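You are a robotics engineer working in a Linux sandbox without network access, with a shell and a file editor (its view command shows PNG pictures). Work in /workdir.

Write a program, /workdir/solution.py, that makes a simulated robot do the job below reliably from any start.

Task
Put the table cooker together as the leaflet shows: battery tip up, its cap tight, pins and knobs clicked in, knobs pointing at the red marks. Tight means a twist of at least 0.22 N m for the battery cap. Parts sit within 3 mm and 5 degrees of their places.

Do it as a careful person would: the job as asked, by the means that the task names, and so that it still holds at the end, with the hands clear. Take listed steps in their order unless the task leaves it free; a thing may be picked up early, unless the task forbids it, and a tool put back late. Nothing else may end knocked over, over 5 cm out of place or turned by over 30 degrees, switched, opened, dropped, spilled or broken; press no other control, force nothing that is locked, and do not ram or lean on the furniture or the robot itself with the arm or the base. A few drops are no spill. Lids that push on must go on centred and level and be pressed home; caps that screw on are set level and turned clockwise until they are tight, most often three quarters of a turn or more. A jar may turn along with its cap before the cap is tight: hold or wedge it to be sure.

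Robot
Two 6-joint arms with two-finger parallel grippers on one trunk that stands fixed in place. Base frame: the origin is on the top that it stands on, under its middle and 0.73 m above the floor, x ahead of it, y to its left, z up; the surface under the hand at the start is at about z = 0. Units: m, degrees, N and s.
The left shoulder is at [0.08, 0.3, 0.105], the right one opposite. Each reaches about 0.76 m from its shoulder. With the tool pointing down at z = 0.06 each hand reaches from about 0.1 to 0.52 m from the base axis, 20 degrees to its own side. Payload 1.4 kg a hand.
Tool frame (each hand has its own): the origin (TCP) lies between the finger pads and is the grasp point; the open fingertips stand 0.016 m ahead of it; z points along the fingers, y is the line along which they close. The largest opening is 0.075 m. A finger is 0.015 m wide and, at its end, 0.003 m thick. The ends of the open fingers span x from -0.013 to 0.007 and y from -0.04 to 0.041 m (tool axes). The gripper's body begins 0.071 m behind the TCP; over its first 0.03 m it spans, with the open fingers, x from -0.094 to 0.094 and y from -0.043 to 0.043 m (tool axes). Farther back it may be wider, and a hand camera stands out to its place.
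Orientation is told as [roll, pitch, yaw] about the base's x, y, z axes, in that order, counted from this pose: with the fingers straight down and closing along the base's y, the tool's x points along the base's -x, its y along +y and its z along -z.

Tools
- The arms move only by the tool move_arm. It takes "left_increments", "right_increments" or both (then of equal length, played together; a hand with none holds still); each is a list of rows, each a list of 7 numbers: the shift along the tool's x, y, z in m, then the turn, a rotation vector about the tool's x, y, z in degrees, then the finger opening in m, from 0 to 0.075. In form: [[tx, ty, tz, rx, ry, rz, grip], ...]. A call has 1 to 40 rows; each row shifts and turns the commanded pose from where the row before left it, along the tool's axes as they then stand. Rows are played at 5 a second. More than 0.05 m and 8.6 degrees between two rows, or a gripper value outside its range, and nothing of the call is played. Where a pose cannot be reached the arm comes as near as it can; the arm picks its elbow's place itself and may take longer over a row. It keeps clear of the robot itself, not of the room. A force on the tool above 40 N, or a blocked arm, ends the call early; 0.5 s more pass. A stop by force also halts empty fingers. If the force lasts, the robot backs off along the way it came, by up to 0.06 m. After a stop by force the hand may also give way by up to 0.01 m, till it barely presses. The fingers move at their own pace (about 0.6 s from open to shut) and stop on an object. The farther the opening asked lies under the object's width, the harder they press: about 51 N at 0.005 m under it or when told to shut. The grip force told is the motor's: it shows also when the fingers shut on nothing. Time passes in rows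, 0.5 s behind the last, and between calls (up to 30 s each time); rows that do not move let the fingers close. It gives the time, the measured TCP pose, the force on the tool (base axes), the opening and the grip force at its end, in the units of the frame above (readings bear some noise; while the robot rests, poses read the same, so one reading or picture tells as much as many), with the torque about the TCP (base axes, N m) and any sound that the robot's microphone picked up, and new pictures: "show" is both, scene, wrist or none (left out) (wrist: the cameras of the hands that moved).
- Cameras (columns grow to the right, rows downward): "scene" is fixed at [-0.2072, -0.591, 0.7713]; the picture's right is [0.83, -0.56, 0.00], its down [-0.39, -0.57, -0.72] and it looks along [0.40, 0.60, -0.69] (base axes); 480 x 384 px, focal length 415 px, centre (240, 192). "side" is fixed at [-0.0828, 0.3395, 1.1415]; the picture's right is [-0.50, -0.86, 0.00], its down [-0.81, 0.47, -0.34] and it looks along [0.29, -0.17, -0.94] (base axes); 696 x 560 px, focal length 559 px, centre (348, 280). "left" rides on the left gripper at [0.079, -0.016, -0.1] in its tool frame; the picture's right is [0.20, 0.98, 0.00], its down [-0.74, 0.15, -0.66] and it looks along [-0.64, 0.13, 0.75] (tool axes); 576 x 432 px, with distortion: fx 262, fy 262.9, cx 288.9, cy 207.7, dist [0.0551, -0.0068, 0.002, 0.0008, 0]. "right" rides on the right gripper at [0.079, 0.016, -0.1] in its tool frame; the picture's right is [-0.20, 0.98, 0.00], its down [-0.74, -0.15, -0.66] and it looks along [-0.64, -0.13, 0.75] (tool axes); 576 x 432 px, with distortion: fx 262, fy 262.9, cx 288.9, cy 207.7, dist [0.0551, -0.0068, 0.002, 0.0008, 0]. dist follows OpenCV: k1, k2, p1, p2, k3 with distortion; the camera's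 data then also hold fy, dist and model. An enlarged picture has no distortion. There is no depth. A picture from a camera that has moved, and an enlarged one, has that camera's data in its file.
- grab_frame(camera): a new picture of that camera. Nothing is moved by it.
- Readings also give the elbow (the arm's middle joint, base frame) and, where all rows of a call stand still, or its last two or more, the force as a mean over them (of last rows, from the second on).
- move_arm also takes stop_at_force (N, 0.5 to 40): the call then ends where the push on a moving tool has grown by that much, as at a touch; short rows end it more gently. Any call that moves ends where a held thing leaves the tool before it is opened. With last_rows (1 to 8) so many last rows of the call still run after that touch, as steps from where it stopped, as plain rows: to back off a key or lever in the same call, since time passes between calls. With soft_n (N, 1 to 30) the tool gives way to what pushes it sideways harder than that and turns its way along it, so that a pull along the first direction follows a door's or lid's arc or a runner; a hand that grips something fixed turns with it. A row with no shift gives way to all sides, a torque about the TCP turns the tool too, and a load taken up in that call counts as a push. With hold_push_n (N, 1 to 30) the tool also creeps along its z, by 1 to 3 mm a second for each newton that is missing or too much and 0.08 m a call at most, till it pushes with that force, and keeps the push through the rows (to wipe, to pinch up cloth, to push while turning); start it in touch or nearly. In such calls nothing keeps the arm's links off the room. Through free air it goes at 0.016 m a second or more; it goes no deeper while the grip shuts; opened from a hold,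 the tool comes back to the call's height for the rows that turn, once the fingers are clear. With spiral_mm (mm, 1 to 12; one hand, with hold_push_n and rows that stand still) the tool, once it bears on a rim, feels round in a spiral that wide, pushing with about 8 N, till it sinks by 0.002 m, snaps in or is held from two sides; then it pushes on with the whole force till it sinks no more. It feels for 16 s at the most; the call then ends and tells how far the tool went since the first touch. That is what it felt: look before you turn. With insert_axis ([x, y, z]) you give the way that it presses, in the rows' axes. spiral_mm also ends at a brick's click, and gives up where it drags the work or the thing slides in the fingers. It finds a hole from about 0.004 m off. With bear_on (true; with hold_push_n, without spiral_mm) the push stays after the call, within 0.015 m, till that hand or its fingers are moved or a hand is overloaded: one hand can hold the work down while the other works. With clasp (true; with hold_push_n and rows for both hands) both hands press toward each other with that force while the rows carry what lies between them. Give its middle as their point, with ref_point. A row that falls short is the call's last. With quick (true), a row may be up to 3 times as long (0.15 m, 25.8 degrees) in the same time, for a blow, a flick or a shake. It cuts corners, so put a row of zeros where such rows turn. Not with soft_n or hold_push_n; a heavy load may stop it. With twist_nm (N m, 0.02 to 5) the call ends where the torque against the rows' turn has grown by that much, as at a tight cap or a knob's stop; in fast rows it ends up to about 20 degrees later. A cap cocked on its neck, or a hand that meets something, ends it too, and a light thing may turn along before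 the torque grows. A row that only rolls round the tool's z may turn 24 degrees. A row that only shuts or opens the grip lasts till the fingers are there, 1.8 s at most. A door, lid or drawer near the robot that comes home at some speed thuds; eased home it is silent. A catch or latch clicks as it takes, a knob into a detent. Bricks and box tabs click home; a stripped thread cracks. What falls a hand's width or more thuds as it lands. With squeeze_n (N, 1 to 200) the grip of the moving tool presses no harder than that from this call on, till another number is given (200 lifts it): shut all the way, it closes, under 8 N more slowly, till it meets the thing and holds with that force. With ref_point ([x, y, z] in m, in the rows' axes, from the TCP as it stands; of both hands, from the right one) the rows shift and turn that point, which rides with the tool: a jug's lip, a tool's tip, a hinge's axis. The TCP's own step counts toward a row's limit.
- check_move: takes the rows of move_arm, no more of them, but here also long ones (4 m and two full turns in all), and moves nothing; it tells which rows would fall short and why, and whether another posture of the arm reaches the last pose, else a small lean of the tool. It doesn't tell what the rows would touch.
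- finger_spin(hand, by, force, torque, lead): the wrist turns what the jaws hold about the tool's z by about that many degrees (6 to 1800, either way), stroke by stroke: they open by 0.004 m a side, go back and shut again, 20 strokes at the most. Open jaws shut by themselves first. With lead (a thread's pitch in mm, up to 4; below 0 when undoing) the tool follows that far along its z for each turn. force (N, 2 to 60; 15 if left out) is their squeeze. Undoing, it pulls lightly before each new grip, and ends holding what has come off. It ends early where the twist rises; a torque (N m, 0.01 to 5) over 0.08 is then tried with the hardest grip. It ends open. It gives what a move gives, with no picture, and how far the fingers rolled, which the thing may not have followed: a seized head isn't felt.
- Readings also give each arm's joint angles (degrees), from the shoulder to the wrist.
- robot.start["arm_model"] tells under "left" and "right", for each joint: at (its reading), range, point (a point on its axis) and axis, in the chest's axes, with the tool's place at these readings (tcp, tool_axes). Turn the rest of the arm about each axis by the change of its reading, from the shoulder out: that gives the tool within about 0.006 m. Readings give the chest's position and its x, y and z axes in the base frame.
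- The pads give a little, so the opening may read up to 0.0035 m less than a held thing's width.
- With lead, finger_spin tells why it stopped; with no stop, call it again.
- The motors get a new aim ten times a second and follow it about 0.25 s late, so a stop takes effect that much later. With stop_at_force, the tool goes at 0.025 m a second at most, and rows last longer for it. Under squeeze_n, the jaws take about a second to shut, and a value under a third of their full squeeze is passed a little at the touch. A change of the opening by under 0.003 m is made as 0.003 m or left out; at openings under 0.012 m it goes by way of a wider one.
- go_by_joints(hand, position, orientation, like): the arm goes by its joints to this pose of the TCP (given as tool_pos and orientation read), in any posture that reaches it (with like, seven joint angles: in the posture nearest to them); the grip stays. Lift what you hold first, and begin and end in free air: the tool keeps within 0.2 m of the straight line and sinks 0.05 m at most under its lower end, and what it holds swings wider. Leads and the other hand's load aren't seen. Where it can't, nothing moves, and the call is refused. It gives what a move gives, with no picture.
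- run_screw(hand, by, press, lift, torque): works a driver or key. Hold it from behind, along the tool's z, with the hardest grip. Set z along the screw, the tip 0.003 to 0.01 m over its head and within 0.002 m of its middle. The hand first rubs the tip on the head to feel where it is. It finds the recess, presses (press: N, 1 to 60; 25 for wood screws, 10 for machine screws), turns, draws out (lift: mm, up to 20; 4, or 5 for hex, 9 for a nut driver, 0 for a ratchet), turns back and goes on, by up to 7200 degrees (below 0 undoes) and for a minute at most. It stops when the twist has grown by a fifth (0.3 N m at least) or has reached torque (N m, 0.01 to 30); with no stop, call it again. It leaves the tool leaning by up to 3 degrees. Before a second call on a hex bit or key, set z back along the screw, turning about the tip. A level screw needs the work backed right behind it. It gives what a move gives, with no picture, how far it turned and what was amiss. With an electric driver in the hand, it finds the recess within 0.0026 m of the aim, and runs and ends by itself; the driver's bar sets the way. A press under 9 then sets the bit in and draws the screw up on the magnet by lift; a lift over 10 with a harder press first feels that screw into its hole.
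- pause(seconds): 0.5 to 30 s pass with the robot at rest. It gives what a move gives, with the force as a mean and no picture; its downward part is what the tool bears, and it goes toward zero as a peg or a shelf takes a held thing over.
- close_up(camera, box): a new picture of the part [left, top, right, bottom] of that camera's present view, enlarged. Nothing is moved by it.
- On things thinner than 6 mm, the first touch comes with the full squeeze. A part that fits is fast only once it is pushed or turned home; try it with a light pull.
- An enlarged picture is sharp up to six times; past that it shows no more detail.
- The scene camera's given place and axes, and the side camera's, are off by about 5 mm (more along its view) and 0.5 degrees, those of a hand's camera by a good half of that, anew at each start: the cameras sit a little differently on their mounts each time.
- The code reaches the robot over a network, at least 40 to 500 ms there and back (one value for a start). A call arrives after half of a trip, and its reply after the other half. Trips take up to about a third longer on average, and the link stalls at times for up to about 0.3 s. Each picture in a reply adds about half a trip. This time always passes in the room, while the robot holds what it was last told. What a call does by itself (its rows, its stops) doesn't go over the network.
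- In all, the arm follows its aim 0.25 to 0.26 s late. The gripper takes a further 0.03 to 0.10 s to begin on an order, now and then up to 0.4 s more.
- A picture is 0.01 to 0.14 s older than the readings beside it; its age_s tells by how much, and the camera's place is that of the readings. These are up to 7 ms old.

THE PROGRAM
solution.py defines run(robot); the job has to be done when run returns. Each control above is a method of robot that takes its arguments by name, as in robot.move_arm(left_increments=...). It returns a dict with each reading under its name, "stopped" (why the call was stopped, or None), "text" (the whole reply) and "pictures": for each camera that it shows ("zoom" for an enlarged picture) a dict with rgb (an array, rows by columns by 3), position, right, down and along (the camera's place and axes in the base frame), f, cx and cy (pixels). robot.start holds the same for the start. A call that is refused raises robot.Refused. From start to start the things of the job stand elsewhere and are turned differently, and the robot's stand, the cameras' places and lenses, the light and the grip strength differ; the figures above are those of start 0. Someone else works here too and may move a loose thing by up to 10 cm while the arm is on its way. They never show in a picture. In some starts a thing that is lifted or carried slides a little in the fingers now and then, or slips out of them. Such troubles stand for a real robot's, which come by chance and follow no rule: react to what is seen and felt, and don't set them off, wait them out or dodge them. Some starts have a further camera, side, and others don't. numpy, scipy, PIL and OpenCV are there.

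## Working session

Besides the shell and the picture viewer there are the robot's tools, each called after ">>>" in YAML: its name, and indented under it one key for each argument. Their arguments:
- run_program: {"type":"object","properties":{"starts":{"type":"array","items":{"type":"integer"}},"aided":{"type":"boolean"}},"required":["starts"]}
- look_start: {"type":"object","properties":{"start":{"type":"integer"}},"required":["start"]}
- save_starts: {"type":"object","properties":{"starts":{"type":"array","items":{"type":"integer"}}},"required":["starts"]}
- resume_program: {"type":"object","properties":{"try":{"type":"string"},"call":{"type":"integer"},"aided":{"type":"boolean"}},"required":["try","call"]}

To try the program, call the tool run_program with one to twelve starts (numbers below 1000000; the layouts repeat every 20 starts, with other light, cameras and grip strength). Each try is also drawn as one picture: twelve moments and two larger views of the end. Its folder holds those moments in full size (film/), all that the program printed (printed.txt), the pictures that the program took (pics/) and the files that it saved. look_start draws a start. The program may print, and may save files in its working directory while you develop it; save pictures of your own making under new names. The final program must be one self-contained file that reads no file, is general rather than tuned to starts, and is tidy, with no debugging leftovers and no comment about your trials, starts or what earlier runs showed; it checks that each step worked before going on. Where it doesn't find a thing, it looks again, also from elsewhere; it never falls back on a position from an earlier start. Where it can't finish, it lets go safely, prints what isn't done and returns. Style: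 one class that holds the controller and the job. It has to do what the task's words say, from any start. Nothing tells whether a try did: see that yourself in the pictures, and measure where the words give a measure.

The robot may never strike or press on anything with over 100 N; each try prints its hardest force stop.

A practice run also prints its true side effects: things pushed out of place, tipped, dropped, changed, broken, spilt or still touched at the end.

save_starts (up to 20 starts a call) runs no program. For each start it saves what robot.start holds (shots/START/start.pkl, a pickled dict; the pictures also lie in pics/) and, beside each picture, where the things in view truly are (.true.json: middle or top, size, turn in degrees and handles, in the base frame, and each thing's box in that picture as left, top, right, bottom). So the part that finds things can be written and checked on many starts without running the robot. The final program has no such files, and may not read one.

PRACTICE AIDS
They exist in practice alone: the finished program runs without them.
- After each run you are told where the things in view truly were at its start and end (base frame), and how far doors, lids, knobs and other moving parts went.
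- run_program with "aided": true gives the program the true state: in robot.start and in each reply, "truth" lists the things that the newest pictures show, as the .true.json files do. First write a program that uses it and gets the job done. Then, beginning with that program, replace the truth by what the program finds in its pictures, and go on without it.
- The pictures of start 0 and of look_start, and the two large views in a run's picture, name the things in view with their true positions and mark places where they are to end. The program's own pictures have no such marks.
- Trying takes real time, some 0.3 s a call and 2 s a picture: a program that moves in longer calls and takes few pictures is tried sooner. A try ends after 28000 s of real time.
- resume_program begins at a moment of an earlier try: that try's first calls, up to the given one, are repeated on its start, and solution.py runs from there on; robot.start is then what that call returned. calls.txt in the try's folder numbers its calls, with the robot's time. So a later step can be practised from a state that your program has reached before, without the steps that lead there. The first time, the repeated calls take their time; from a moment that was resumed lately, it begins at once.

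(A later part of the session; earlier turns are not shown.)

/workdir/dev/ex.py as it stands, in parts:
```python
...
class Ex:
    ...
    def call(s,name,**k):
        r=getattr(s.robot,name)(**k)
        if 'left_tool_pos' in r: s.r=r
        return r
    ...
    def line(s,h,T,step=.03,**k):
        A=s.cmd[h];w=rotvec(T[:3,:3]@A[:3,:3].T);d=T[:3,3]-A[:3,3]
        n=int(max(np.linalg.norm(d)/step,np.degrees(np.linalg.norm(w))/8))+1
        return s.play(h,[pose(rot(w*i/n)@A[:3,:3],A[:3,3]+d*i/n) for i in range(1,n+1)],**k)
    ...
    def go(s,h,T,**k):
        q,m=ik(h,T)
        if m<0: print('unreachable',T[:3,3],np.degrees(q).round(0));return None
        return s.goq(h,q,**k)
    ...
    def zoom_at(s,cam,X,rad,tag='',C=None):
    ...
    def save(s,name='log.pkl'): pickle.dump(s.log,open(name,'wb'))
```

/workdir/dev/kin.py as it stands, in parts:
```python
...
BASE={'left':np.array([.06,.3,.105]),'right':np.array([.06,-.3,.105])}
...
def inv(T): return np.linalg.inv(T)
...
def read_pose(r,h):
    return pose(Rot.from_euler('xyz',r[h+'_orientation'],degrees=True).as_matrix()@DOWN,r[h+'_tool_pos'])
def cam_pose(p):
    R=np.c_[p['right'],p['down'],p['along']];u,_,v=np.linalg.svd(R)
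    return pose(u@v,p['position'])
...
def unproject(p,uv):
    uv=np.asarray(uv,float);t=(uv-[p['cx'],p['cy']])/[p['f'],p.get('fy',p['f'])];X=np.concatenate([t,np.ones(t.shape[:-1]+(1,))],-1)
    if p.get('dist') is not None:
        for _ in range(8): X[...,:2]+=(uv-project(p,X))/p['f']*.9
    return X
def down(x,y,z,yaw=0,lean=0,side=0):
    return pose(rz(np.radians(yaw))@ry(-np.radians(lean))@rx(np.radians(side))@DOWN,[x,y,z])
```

>>> run_program:
  starts: [16]
  aided: true

```text
start 16: the program ran to its end; ended at 88 s after 74 calls; force stops 0; side effects: none; picture: runs/003_start16/film.png
truly, at the start (base frame, m): table cooker middle [0.372, 0.34, 0.044], turned -89.0 degrees; drip pan middle [0.277, 0.102, 0.009], turned -89.0 degrees; burner head middle [0.078, 0.534, 0.01], turned 108.0 degrees; inner flame crown middle [0.655, 0.03, 0.011], turned 76.0 degrees; brass flame ring middle [0.355, 0.698, 0.006], turned -171.0 degrees; flame ring cover middle [0.47, 0.651, 0.006], turned -168.0 degrees; crown cover middle [0.568, -0.145, 0.007], turned -11.0 degrees; wind guard middle [0.491, 0.076, 0.011], turned -103.0 degrees; pot rest middle [0.445, 0.549, 0.032], turned -85.0 degrees; pot rest middle [0.407, 0.546, 0.032], turned -85.0 degrees; pot rest middle [0.369, 0.543, 0.032], turned -85.0 degrees; pot rest middle [0.331, 0.54, 0.032], turned -85.0 degrees; battery middle [0.378, -0.114, 0.031], turned 168.0 degrees; knob collar middle [0.116, -0.012, 0.004], turned -51.0 degrees; knob collar middle [0.028, -0.118, 0.004], turned 86.0 degrees; spark plug middle [0.197, 0.496, 0.006], turned -33.0 degrees
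truly, at the end (base frame, m): table cooker middle [0.372, 0.34, 0.044], turned -89.0 degrees; drip pan middle [0.277, 0.102, 0.009], turned -89.0 degrees; burner head middle [0.078, 0.534, 0.01], turned 108.0 degrees; inner flame crown middle [0.655, 0.03, 0.011], turned 76.0 degrees; brass flame ring middle [0.355, 0.698, 0.006], turned -171.0 degrees; flame ring cover middle [0.47, 0.651, 0.006], turned -168.0 degrees; crown cover middle [0.568, -0.145, 0.007], turned -11.0 degrees; wind guard middle [0.491, 0.076, 0.011], turned -103.0 degrees; pot rest middle [0.445, 0.549, 0.032], turned -85.0 degrees; pot rest middle [0.407, 0.546, 0.032], turned -85.0 degrees; pot rest middle [0.369, 0.543, 0.032], turned -85.0 degrees; pot rest middle [0.331, 0.54, 0.032], turned -85.0 degrees; battery middle [0.378, -0.114, 0.031], turned 168.0 degrees; knob collar middle [0.116, -0.012, 0.004], turned -51.0 degrees; knob collar middle [0.028, -0.118, 0.004], turned 86.0 degrees; spark plug middle [0.197, 0.496, 0.006], turned -33.0 degrees
-5.7 -1.5] [4.7, -0.6, 3.1] 12.6 11.7
5 [  1. -16. 103.  72. -17. -51.] dq [-0.38  0.87  0.94 -1.87  0.99 -2.45] dp [ 8.  -5.3 -6.6] [0.6, -1.0, -2.6] 14.9 13.9
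6 [-22.  -1. 110.  66. -29.  50.] dq [ 0.38 -0.81 -0.82  0.9   1.47 -2.15] dp [-3.3 -1.7  3.3] [0.3, 0.0, 3.1] 19.6 17.6
7 [ 14. -53. 132.  63.   1. -40.] dq [-0.1   0.17 -0.88  1.2  -1.11  1.86] dp [-4.   3.2  1.1] [0.3, -1.5, 4.6] 24.7 21.7
8 [ 17. -32. 101.  82.   7.  34.] dq [-0.26 -0.29  1.02 -1.59 -0.92 -2.47] dp [ 3.   1.2 -2.3] [-0.9, -1.0, -5.9] 28.2 24.5
9 [26.  4. 94. 78. 26. 85.] dq [-0.22 -0.5   1.28  0.87 -1.62 -2.7 ] dp [-11.5  -1.6  -4.3] [-4.5, -3.1, -4.6] 30.8 27.0
10 [-24. -26. 103.  76. -22. -84.] dq [ 0.15  0.68 -1.18 -0.3   1.52  2.74] dp [ 1.4 -4.8  3.4] [2.7, 0.5, 4.1] 36.0 31.0
11 [ 18. -18.  90.  81.  -1.  40.] dq [-0.21 -0.32  0.97 -1.05 -1.25 -3.13] dp [-0.2  0.9 -2.3] [-2.0, -1.8, -6.8] 39.9 34.4
12 [ 25.  -2.  90.  79.   9. -70.] dq [-0.34 -0.45 -0.3   1.15 -0.98  2.08] dp [-6.4 -1.3  1.4] [-1.0, -1.5, -0.2] 44.7 38.3
13 [ 23. -43. 117.  70.   7. -42.] dq [ 0.13  0.49 -1.24  1.59  0.49 -1.27] dp [-1.5 -2.7  3.8] [-0.7, 2.9, 3.9] 47.5 41.8
14 [ 39.  -9. 102.  83.  30. 103.] dq [-0.39 -0.37  0.89 -0.92 -1.47 -2.65] dp [-3.2  1.2 -4.1] [-1.8, -3.9, -4.9] 52.4 45.7
15 [ 1. 13. 84. 83.  4. 45.] dq [ 0.18 -0.79  1.1   0.6   2.08  2.98] dp [-5.2 -3.7 -0.6] [-6.1, -0.3, -4.3] 55.1 48.7
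16 [ -8.  11.  86.  70. -21. -30.] dq [ 0.53  0.47 -0.43  1.23  1.77  2.65] dp [-4.6  0.1 -1.8] [1.9, -0.3, 1.4] 58.5 53.0
17 [-29.  -9. 108.  69. -24. -16.] dq [ 0.51  1.   -1.38  0.19  1.45 -0.88] dp [ 3.4 -5.   0.9] [3.7, -2.3, 3.1] 61.1 56.4
18 [  23.   -2.   99.   67.   10. -100.] dq [-0.32 -0.7   1.2   1.   -1.51  1.7 ] dp [-10.2  -1.8  -5.6] [-5.4, -3.4, -4.0] 66.1 61.2
19 [ 53. -17. 106.  82.  34. -72.] dq [-0.46  0.75 -1.02 -1.74 -2.73 -2.51] dp [ 4.4 11.1 -2. ] [2.0, 3.2, 3.7] 68.4 63.7
20 [  9. -27. 123.  54.   1. -35.] dq [ 0.48  0.62 -0.9   1.62  1.71 -1.2 ] dp [-2.1 -4.   1.5] [3.0, 0.8, 3.8] 72.3 67.5
21 [-27. -28. 117.  74. -24.  67.] dq [ 0.65 -0.13  0.96 -1.11  1.76 -1.64] dp [-1.  -2.2 -6.7] [-0.9, 2.7, -4.5] 77.4 71.7
22 [ 41. -39. 120.  73.  22.  11.] dq [-0.18  0.5  -1.01 -0.09 -1.6   1.38] dp [0.  6.5 3.1] [2.2, 0.2, 4.1] 82.2 76.4
23 [ 11. -28. 108.  71. -11.  43.] dq [ 0.48 -0.16  0.86  1.19  1.96 -1.55] dp [-5.8 -5.8 -8.3] [-2.6, 1.0, -4.1] 85.3 79.8
24 [-15. -23. 108.  74.  -8.   2.] dq [ 0.64 -0.38  0.19 -1.06  0.07  3.37] dp [4.1 3.6 1.2] [-1.4, 0.6, -2.7] 87.6 82.4
```

```bash
cd /workdir; head -c 1300 runs/003_start16/printed.txt; ls runs/003_start16; cat > dev/show.py <<'E'
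import cv2,numpy as np
def sheet(ims,name='/tmp/a.png',cols=3,size=None):
    ims=[cv2.resize(i,size,interpolation=cv2.INTER_AREA if size[0]<i.shape[1] else cv2.INTER_CUBIC) if size else i for i in ims]
    H=max(i.shape[0] for i in ims);W=max(i.shape[1] for i in ims)
    ims=[np.pad(i,((0,H-i.shape[0]),(0,W-i.shape[1]),(0,0))) for i in ims]
    while len(ims)%cols: ims.append(np.zeros_like(ims[0]))
    cv2.imwrite(name,np.vstack([np.hstack(ims[j:j+cols]) for j in range(0,len(ims),cols)])[:,:,::-1])
E
cd dev; python3 - <<'E'
import pickle;from show import *
L=pickle.load(open('../runs/003_start16/log.pkl','rb'))
sheet([L[i]['pic']['rgb'] for i in (0,1,3,5,7,9)])
print({k:v for k,v in L[1]['pic'].items() if k!='rgb'})
E
```

```text
/workdir/runs/003_start16 ['.link', 'solution.py', 'printed.txt', 'pics']
left hand would fall short: row 1 (row 1: joint 4 at its end (1 is at the shoulder); short by 0.261 m and 0.0 degrees; no clear posture reaches the last pose from here)
1 [ 2. -4. 96. 68.  0. 21.] dq [-0.19  0.95 -0.31  1.84  0.65 -1.69] dp [-5.2 -4.3 -4.4] [3.3, -1.1, 1.8] 3.3 2.1
2 [-11. -12.  96.  82. -27.  19.] dq [ 0.42  0.75  0.34 -1.82  2.7   1.05] dp [ 7.3 -5.7 -7.4] [0.8, 0.9, -0.7] 5.6 5.5
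3 [ 18.  -0. 101.  76.   7. -64.] dq [-0.1  -0.88 -0.73  0.99 -0.93  1.26] dp [-3.7  1.1  6. ] [-0.3, 0.3, 3.4] 10.3 9.3
4 [ -5. -13. 111.  58. -17. -82.] dq [ 0.26  1.07 -1.34  2.22  2.52  1.56] dp [-4.5 -5.7 -1.5] [4.7, -0.6, 3.1] 12.6 11.7
5 [  1. -16. 103.  72. -17. -51.] dq [-0.38  0.87  0.94 -1.87  0.99 -2.45] dp [ 8.  -5.3 -6.6] [0.6, -1.0, -2.6] 14.9 13.9
6 [-22.  -1. 110.  66. -29.  50.] dq [ 0.38 -0.81 -0.82  0.9   1.47 -2.15] dp [-3.3 -1.7  3.3] [0.3, 0.0, 3.1] 19.6 17.6
7 [ 14. -53. 132.  63.   1. -40.] dq [-0.1   0.17 -0.88  1.2  -1.11  1.86] dp [-4.   3.2  1.1] [0.3, -1.5, 4.6] 24.7 21.7
8 [ 17. -32. 101.  82.   7.  34.] dq [-0.26 -0.29  1.02 -1.59 -0.92 -2.47] dp [ 3.   1.2 -2.3] [-0.9, -1.0, -5.9] 28.2 24.5
9 [26.  4. 94. 78. 26. 85.] dq [-0.22 -0.5   1.28  0.87 -1.62 -2.7 ] dp [-11.5  -1.6  -4.3calls.txt
film
film.png
log.pkl
pics
printed.txt
solution.py
{'position': array([0.2418, 0.3326, 0.2457]), 'right': array([0.1312, 0.9906, 0.0392]), 'down': array([ 0.4934, -0.0996,  0.8642]), 'along': array([ 0.8599, -0.094 , -0.5018]), 'f': 420.4, 'cx': 253.0, 'cy': 325.0, 'age_s': 0.072, 'box': [np.float64(128.81216979072812), np.float64(0.0), np.float64(497.7630641938546), np.float64(276.71317080234485)]}
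```

View /tmp/a.png

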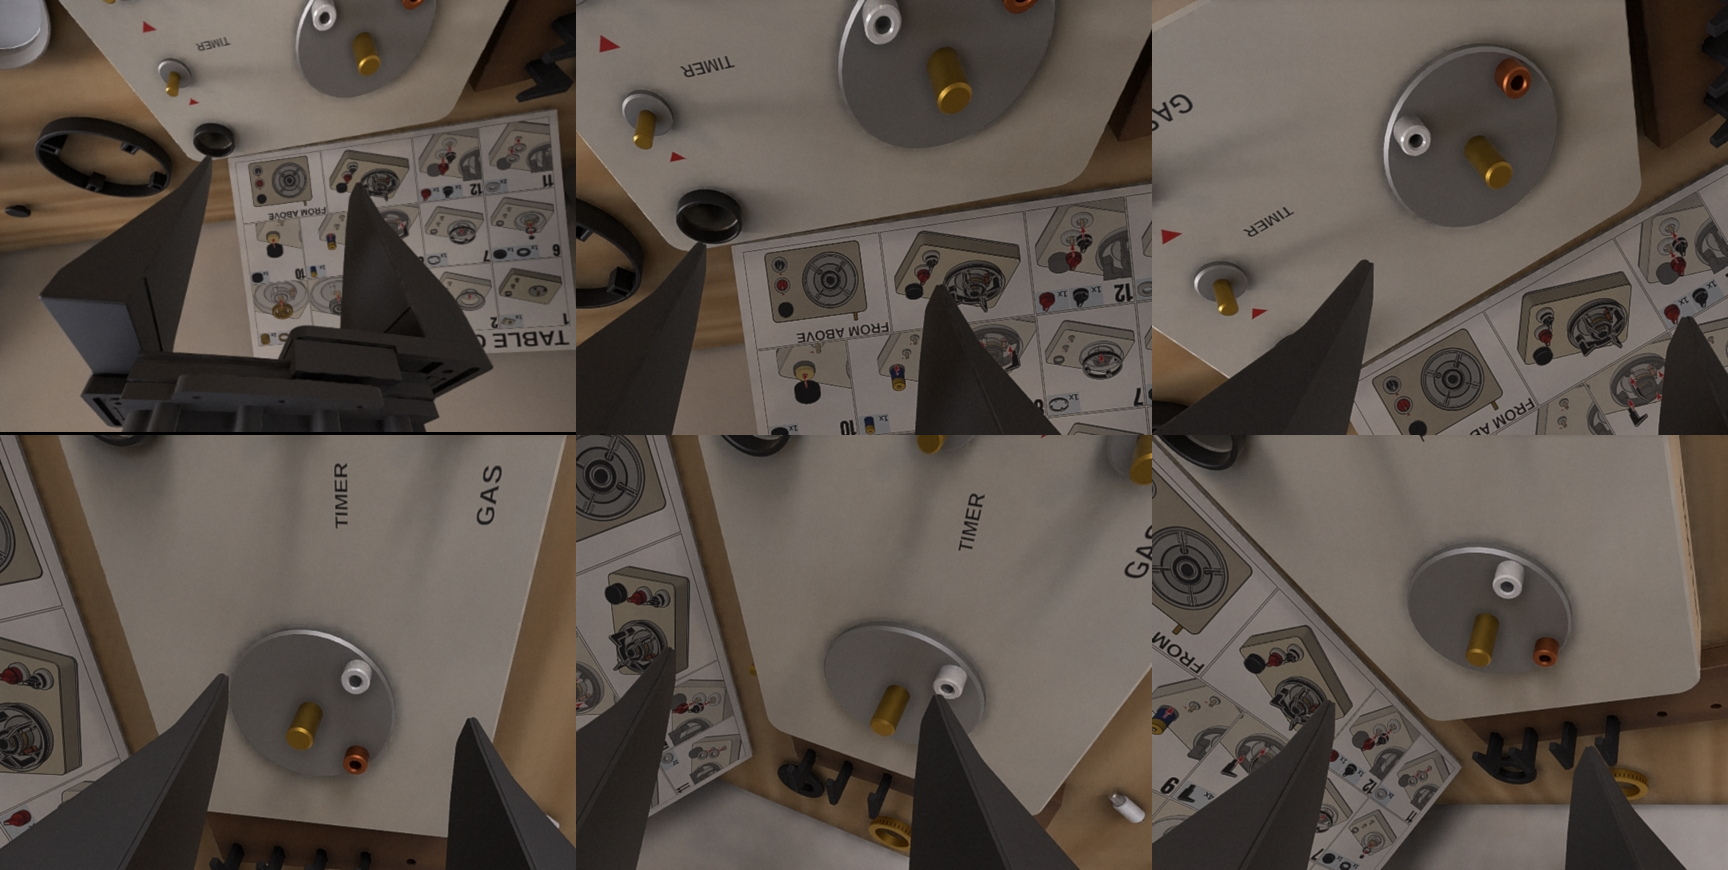

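```bash
cd /workdir && cat > solution.py <<'E'
import sys,os,time
sys.path.insert(0,'/workdir/dev')
from ex import *
def run(robot):
    e=Ex(robot)
    tr={t['name']:t for t in robot.start['truth']}
    st=robot.start
    M={h:inv(read_pose(st,h))@cam_pose(st['pictures'][h]) for h in BASE}
    def back(u,v,z):
        p=st['pictures']['side'];C=cam_pose(p);d=C[:3,:3]@unproject(p,[u,v]);return C[:3,3]+d*(z-C[2,3])/d[2]
    def views(h,X,rad,tag,zs=(.09,.08),dxs=(.03,-.07)):
        X=np.array(X);az=np.degrees(np.arctan2(*(X-BASE[h])[1::-1]))
        u=np.array([np.cos(np.radians(az)),np.sin(np.radians(az)),0])
        for z,dx in zip(zs,dxs):
            p=X+u*dx
            if e.go(h,down(p[0],p[1],z,az)) is None: continue
            e.call('pause',seconds=.5)
            e.zoom_at(h,X,rad+.012,tag)
    if abs(tr['table cooker']['centre'][1]-.128)<.002:
        e.line('right',down(.33,-.29,.15))
        for n,rad in (('inner flame crown',.015),('battery',.035),('wind guard',.06),('drip pan',.07)):
            views('right',tr[n]['centre'],rad,n,zs=(.10,.10),dxs=(-.01,-.08))
        views('right',back(385,98,.01),.025,'cap');views('right',back(425,101,.015),.022,'knobb');views('right',back(460,116,.015),.022,'knobr',dxs=(.03,-.04))
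        views('right',tr['crown cover']['centre'],.016,'crown cover',dxs=(.06,.03))
        views('right',[.151,-.065,.004],.022,'collar',dxs=(.03,-.04))
        # the left camera looks at the right hand from the side
        e.go('left',down(.3,.28,.15))
        e.go('left',down(.3,.17,.17,-90,0))
        for yaw,g in ((0,.075),(0,0.),(90,.075),(-90,.075),(90,0.)):
            e.go('right',down(.3,-.15,.12,yaw),grip=g);e.call('pause',seconds=1)
            e.zoom_at('left',[.32,-.15,.2],.16,'hand')
            e.zoom_at('left',[.3,-.15,.15],.06,'hand')
            e.zoom_at('side',[.32,-.15,.2],.18,'hand')
            e.zoom_at('scene',[.32,-.15,.2],.18,'hand')
    else:
        e.line('left',down(.3,.35,.15))
        for n,rad in (('burner head',.03),('brass flame ring',.03),('flame ring cover',.03),('spark plug',.018)):
            views('left',tr[n]['centre'],rad,n,zs=(.10,.10),dxs=(-.01,-.08))
        views('left',back(437,140,.005),.018,'copper',zs=(.09,.09),dxs=(0,-.07))
        for y in (.47,.42):
            e.go('left',down(.35,y,.13,90));e.zoom_at('left',[.35,.516,.035],.04,'rest');e.zoom_at('left',[.37,.516,.03],.11,'rack')
        c=np.array(tr['table cooker']['centre'])
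        for X,rad in (([c[0]-.01,c[1]+.045,.065],.05),([c[0]+.07,c[1]-.1,.06],.03),([c[0]-.01,c[1]-.1,.065],.025),([c[0]-.07,c[1]-.1,.065],.025)):
            views('left',X,rad,'cooker',zs=(.13,.13),dxs=(.0,-.07))
    e.save()
E
```

```text
(no output)
```

>>> run_program:
  starts: [3,2]
  aided: true

```text
start 3: the program ran to its end; ended at 70 s after 81 calls; force stops 0; side effects: none; picture: runs/004_start3/film.png
truly, at the start (base frame, m): table cooker middle [0.298, 0.128, 0.044], turned -86.0 degrees; drip pan middle [0.283, -0.125, 0.009], turned -90.0 degrees; burner head middle [0.231, 0.508, 0.01], turned 12.0 degrees; inner flame crown middle [0.495, -0.252, 0.011], turned 33.0 degrees; brass flame ring middle [0.334, 0.463, 0.006], turned -117.0 degrees; flame ring cover middle [0.181, 0.362, 0.006], turned 130.0 degrees; crown cover middle [0.161, -0.277, 0.007], turned 14.0 degrees; wind guard middle [0.492, -0.119, 0.011], turned -94.0 degrees; pot rest middle [0.466, 0.352, 0.032], turned -89.0 degrees; pot rest middle [0.428, 0.351, 0.032], turned -89.0 degrees; pot rest middle [0.39, 0.35, 0.032], turned -89.0 degrees; pot rest middle [0.352, 0.349, 0.032], turned -89.0 degrees; battery middle [0.463, -0.323, 0.031], turned -53.0 degrees; knob collar middle [0.151, -0.065, 0.004], turned 161.0 degrees; knob collar middle [0.055, -0.149, 0.004], turned -41.0 degrees; spark plug middle [0.562, 0.518, 0.006], turned -152.0 degrees
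truly, at the end (base frame, m): table cooker middle [0.298, 0.128, 0.044], turned -86.0 degrees; drip pan middle [0.283, -0.125, 0.009], turned -90.0 degrees; burner head middle [0.231, 0.508, 0.01], turned 12.0 degrees; inner flame crown middle [0.495, -0.252, 0.011], turned 33.0 degrees; brass flame ring middle [0.334, 0.463, 0.006], turned -117.0 degrees; flame ring cover middle [0.181, 0.362, 0.006], turned 130.0 degrees; crown cover middle [0.161, -0.277, 0.007], turned 14.0 degrees; wind guard middle [0.492, -0.119, 0.011], turned -94.0 degrees; pot rest middle [0.466, 0.352, 0.032], turned -89.0 degrees; pot rest middle [0.428, 0.351, 0.032], turned -89.0 degrees; pot rest middle [0.39, 0.35, 0.032], turned -89.0 degrees; pot rest middle [0.352, 0.349, 0.032], turned -89.0 degrees; battery middle [0.459, -0.376, 0.031], turned -58.0 degrees; knob collar middle [0.151, -0.065, 0.004], turned 161.0 degrees; knob collar middle [0.055, -0.149, 0.004], turned -41.0 degrees; spark plug middle [0.562, 0.518, 0.006], turned -152.0 degrees
unreachable [ 0.48506033 -0.25309679  0.1       ] [ 6. 53. 33. 94.  0. -0.]
unreachable [ 0.48277683 -0.12286434  0.1       ] [ 23.  64.  14. 102.   0.  -0.]

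start 2: the program ran to its end; ended at 46 s after 49 calls; force stops 0; side effects: none; picture: runs/004_start2/film.png
truly, at the start (base frame, m): table cooker middle [0.336, 0.315, 0.044], turned -90.0 degrees; drip pan middle [0.153, 0.065, 0.009], turned 91.0 degrees; burner head middle [0.164, 0.585, 0.01], turned -53.0 degrees; inner flame crown middle [0.178, -0.212, 0.011], turned 147.0 degrees; brass flame ring middle [0.302, 0.687, 0.006], turned 112.0 degrees; flame ring cover middle [0.433, 0.644, 0.006], turned 99.0 degrees; crown cover middle [0.58, -0.164, 0.007], turned -138.0 degrees; wind guard middle [0.559, 0.062, 0.011], turned 165.0 degrees; pot rest middle [0.464, 0.515, 0.032], turned -90.0 degrees; pot rest middle [0.426, 0.516, 0.032], turned -90.0 degrees; pot rest middle [0.388, 0.516, 0.032], turned -90.0 degrees; pot rest middle [0.35, 0.516, 0.032], turned -90.0 degrees; battery middle [0.474, -0.078, 0.031], turned 123.0 degrees; knob collar middle [0.414, 0.059, 0.004], turned 110.0 degrees; knob collar middle [0.141, -0.128, 0.004], turned 126.0 degrees; spark plug middle [0.361, 0.623, 0.006], turned -12.0 degrees
truly, at the end (base frame, m): table cooker middle [0.336, 0.315, 0.044], turned -90.0 degrees; drip pan middle [0.153, 0.065, 0.009], turned 91.0 degrees; burner head middle [0.164, 0.585, 0.01], turned -53.0 degrees; inner flame crown middle [0.178, -0.212, 0.011], turned 147.0 degrees; brass flame ring middle [0.302, 0.687, 0.006], turned 112.0 degrees; flame ring cover middle [0.433, 0.644, 0.006], turned 99.0 degrees; crown cover middle [0.58, -0.164, 0.007], turned -138.0 degrees; wind guard middle [0.559, 0.062, 0.011], turned 165.0 degrees; pot rest middle [0.464, 0.515, 0.032], turned -90.0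 degrees; pot rest middle [0.426, 0.516, 0.032], turned -90.0 degrees; pot rest middle [0.388, 0.516, 0.032], turned -90.0 degrees; pot rest middle [0.35, 0.516, 0.032], turned -90.0 degrees; battery middle [0.474, -0.078, 0.031], turned 123.0 degrees; knob collar middle [0.414, 0.059, 0.004], turned 110.0 degrees; knob collar middle [0.141, -0.128, 0.004], turned 126.0 degrees; spark plug middle [0.361, 0.623, 0.006], turned -12.0 degrees
unreachable [0.29669804 0.67852125 0.1       ] [ 58.  63.  14. 103.   0.  -0.]
unreachable [0.42564894 0.63722047 0.1       ] [ 43.  66.  14. 101.   0.   0.]
unreachable [0.37419155 0.58976379 0.1       ] [43. 53. 33. 94.  0.  0.]
unreachable [0.35418247 0.61568418 0.1       ] [47. 56. 27. 97.  0. -0.]
STOP stopped in row 5 (left hand): the arm was blocked (forearm on something outside); the commanded pose is now the measured one
```

```bash
cd /workdir; ls runs; ls -l --time-style=full-iso runs/*_start[23]/solution.py runs/*_start[23]/log.pkl
```

```text
002_start3
003_start16
004_start2
004_start3
-rw-r--r-- 1 agent agent      793 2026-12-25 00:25:36.519368346 +0000 runs/002_start3/solution.py
-rw-r--r-- 1 agent agent 13613043 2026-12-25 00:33:28.144994803 +0000 runs/004_start2/log.pkl
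-rw-r--r-- 1 agent agent     2637 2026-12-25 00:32:53.741670982 +0000 runs/004_start2/solution.py
-rw-r--r-- 1 agent agent 28276108 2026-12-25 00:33:50.196995733 +0000 runs/004_start3/log.pkl
-rw-r--r-- 1 agent agent     2637 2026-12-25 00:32:52.450277728 +0000 runs/004_start3/solution.py
```

```bash
cd /workdir/dev; python3 - <<'E'
import pickle;from show import *
L=pickle.load(open('../runs/004_start3/log.pkl','rb'))
print([(i,l['tag']) for i,l in enumerate(L)])
sheet([l['pic']['rgb'] for l in L if l['tag']!='hand'],cols=4,size=(480,360))
L=pickle.load(open('../runs/004_start2/log.pkl','rb'))
print([(i,l['tag']) for i,l in enumerate(L)])
sheet([l['pic']['rgb'] for l in L],'/tmp/b.png',cols=4,size=(480,360))
E
```

```text
[(0, 'inner flame crown'), (1, 'battery'), (2, 'battery'), (3, 'wind guard'), (4, 'drip pan'), (5, 'drip pan'), (6, 'cap'), (7, 'cap'), (8, 'knobb'), (9, 'knobb'), (10, 'knobr'), (11, 'knobr'), (12, 'crown cover'), (13, 'crown cover'), (14, 'collar'), (15, 'collar'), (16, 'hand'), (17, 'hand'), (18, 'hand'), (19, 'hand'), (20, 'hand'), (21, 'hand'), (22, 'hand'), (23, 'hand'), (24, 'hand'), (25, 'hand'), (26, 'hand'), (27, 'hand'), (28, 'hand'), (29, 'hand'), (30, 'hand'), (31, 'hand'), (32, 'hand'), (33, 'hand'), (34, 'hand'), (35, 'hand')]
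[(0, 'burner head'), (1, 'burner head'), (2, 'brass flame ring'), (3, 'spark plug'), (4, 'copper'), (5, 'copper'), (6, 'rest'), (7, 'rack'), (8, 'rest'), (9, 'rack'), (10, 'cooker'), (11, 'cooker'), (12, 'cooker'), (13, 'cooker'), (14, 'cooker'), (15, 'cooker'), (16, 'cooker'), (17, 'cooker')]
```

View /tmp/a.png

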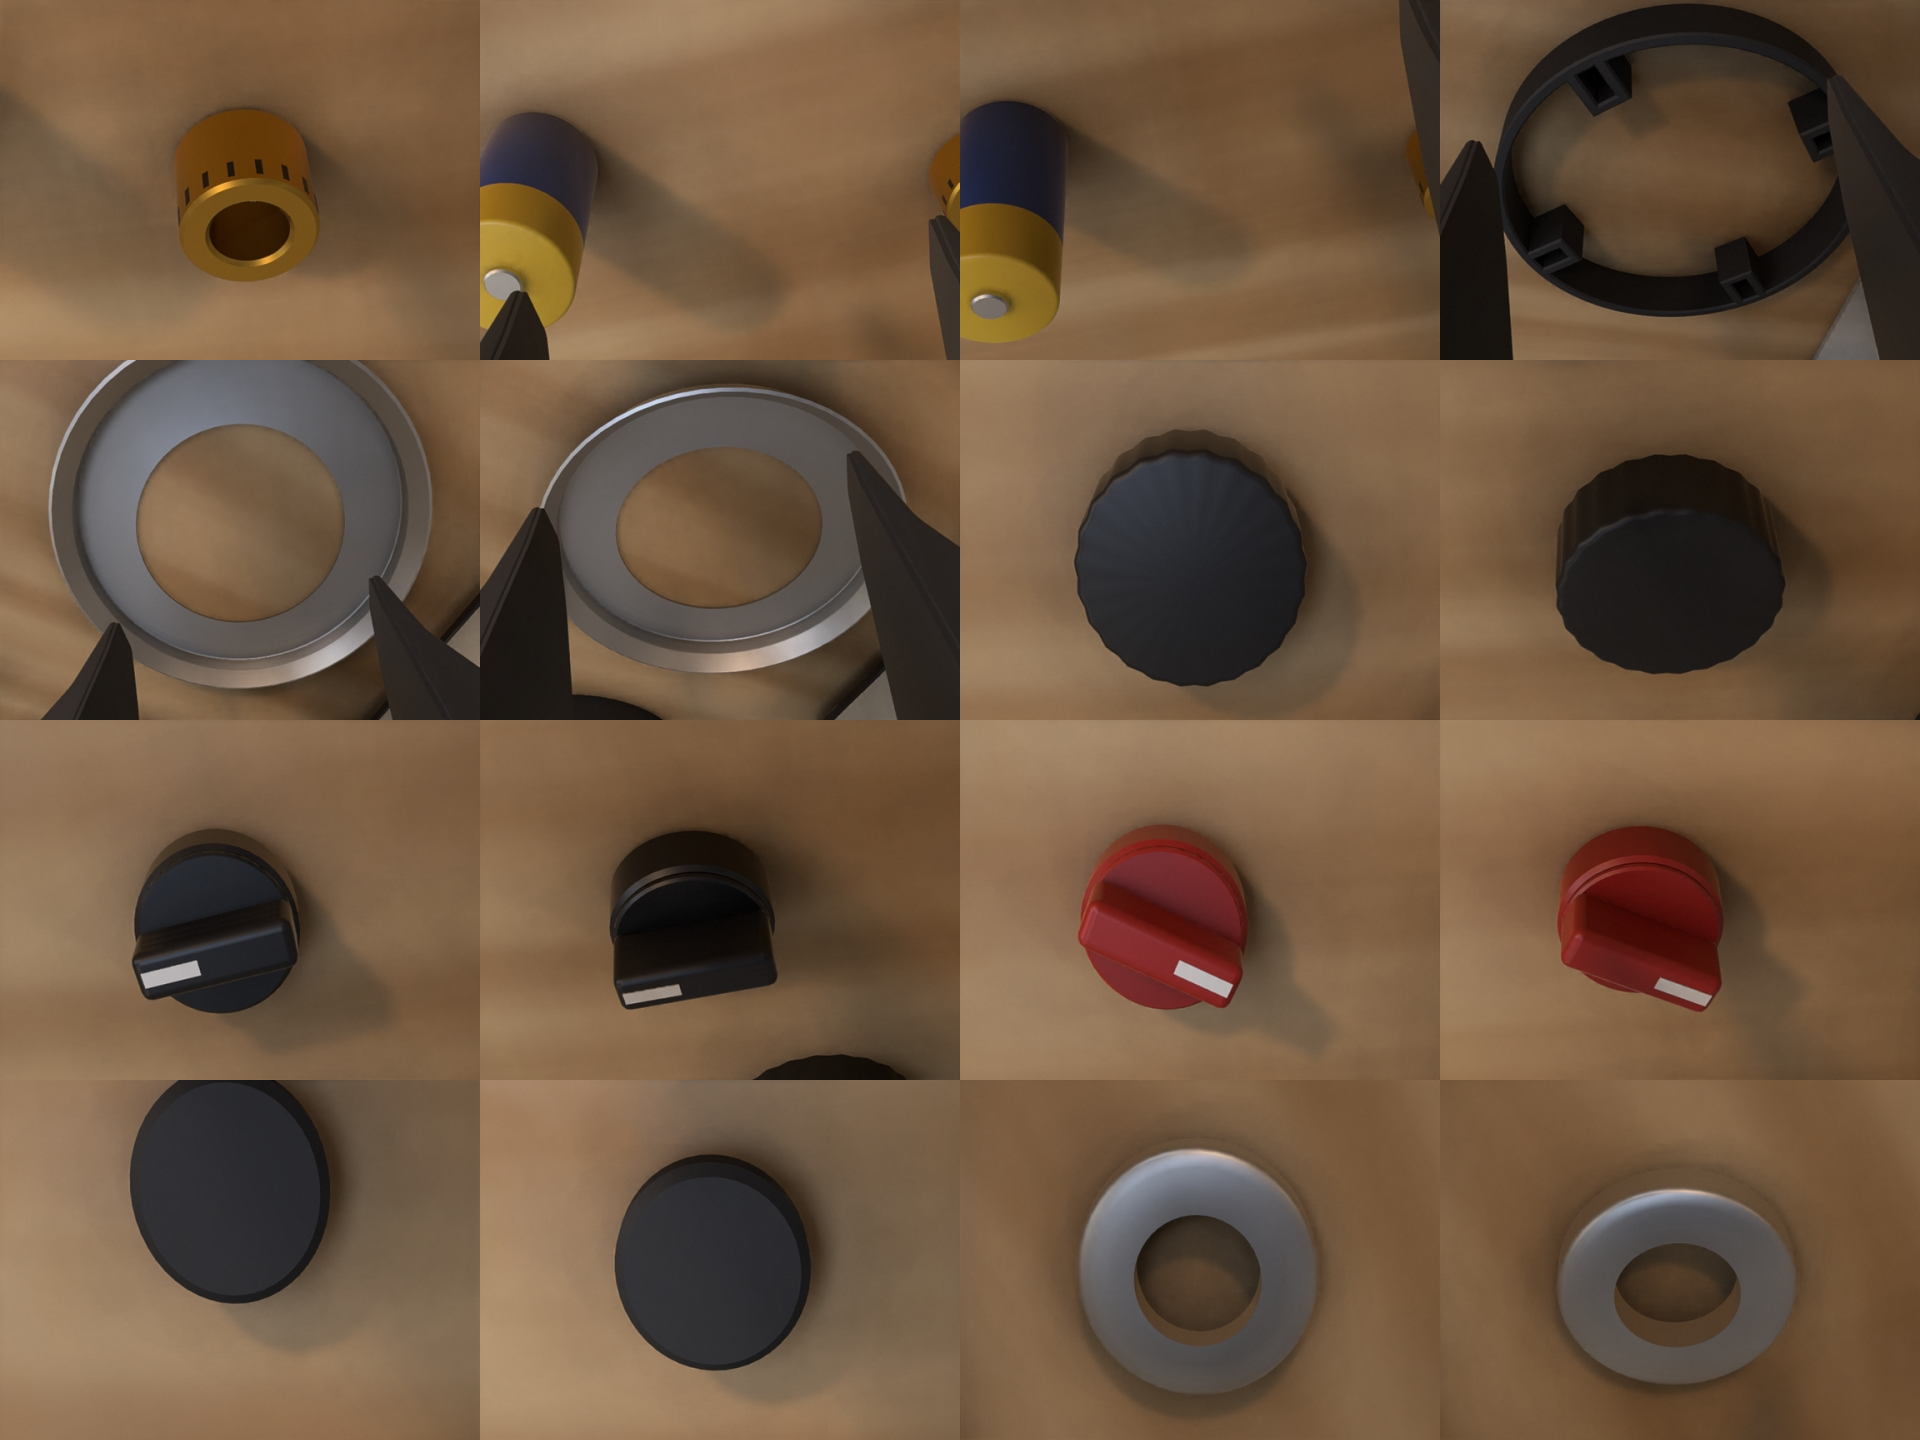

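View /tmp/b.png

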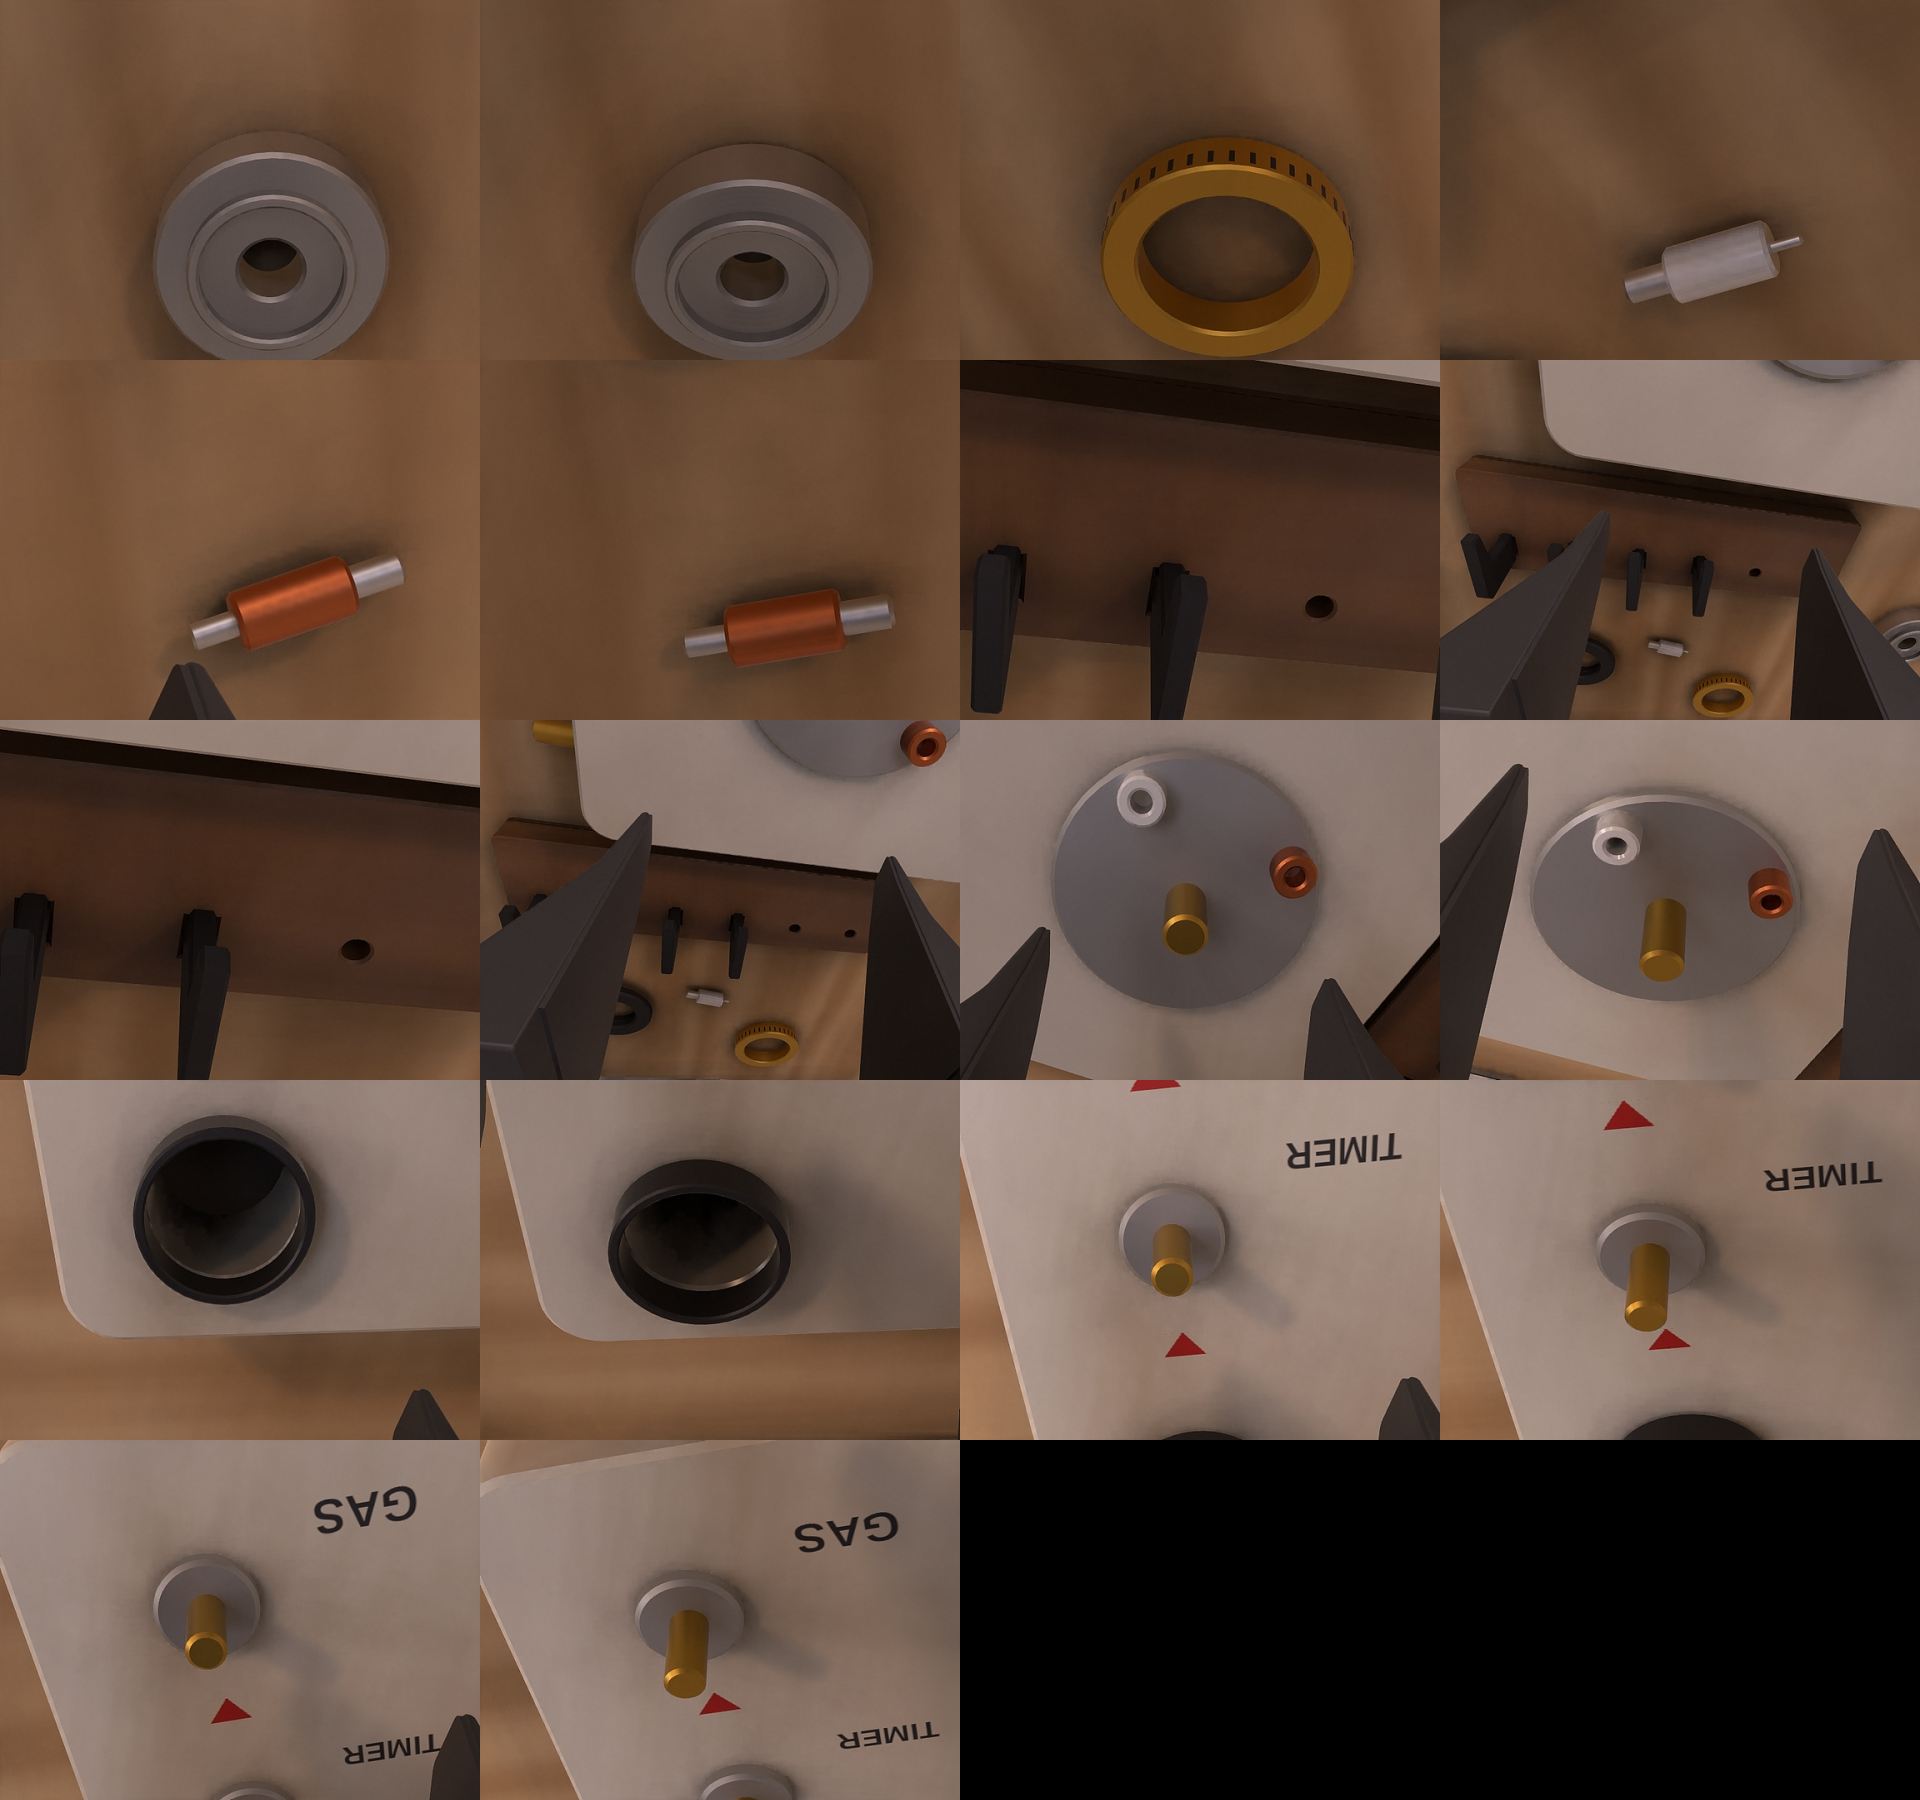

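```bash
cd /workdir/dev; python3 - <<'E'
import pickle;from show import *
L=pickle.load(open('../runs/004_start3/log.pkl','rb'))
sheet([L[i]['pic']['rgb'] for i in (16,17,18,19,24,25,26,27,28,29,30,31)],cols=4,size=(480,380))
E
```

```text
(no output)
```

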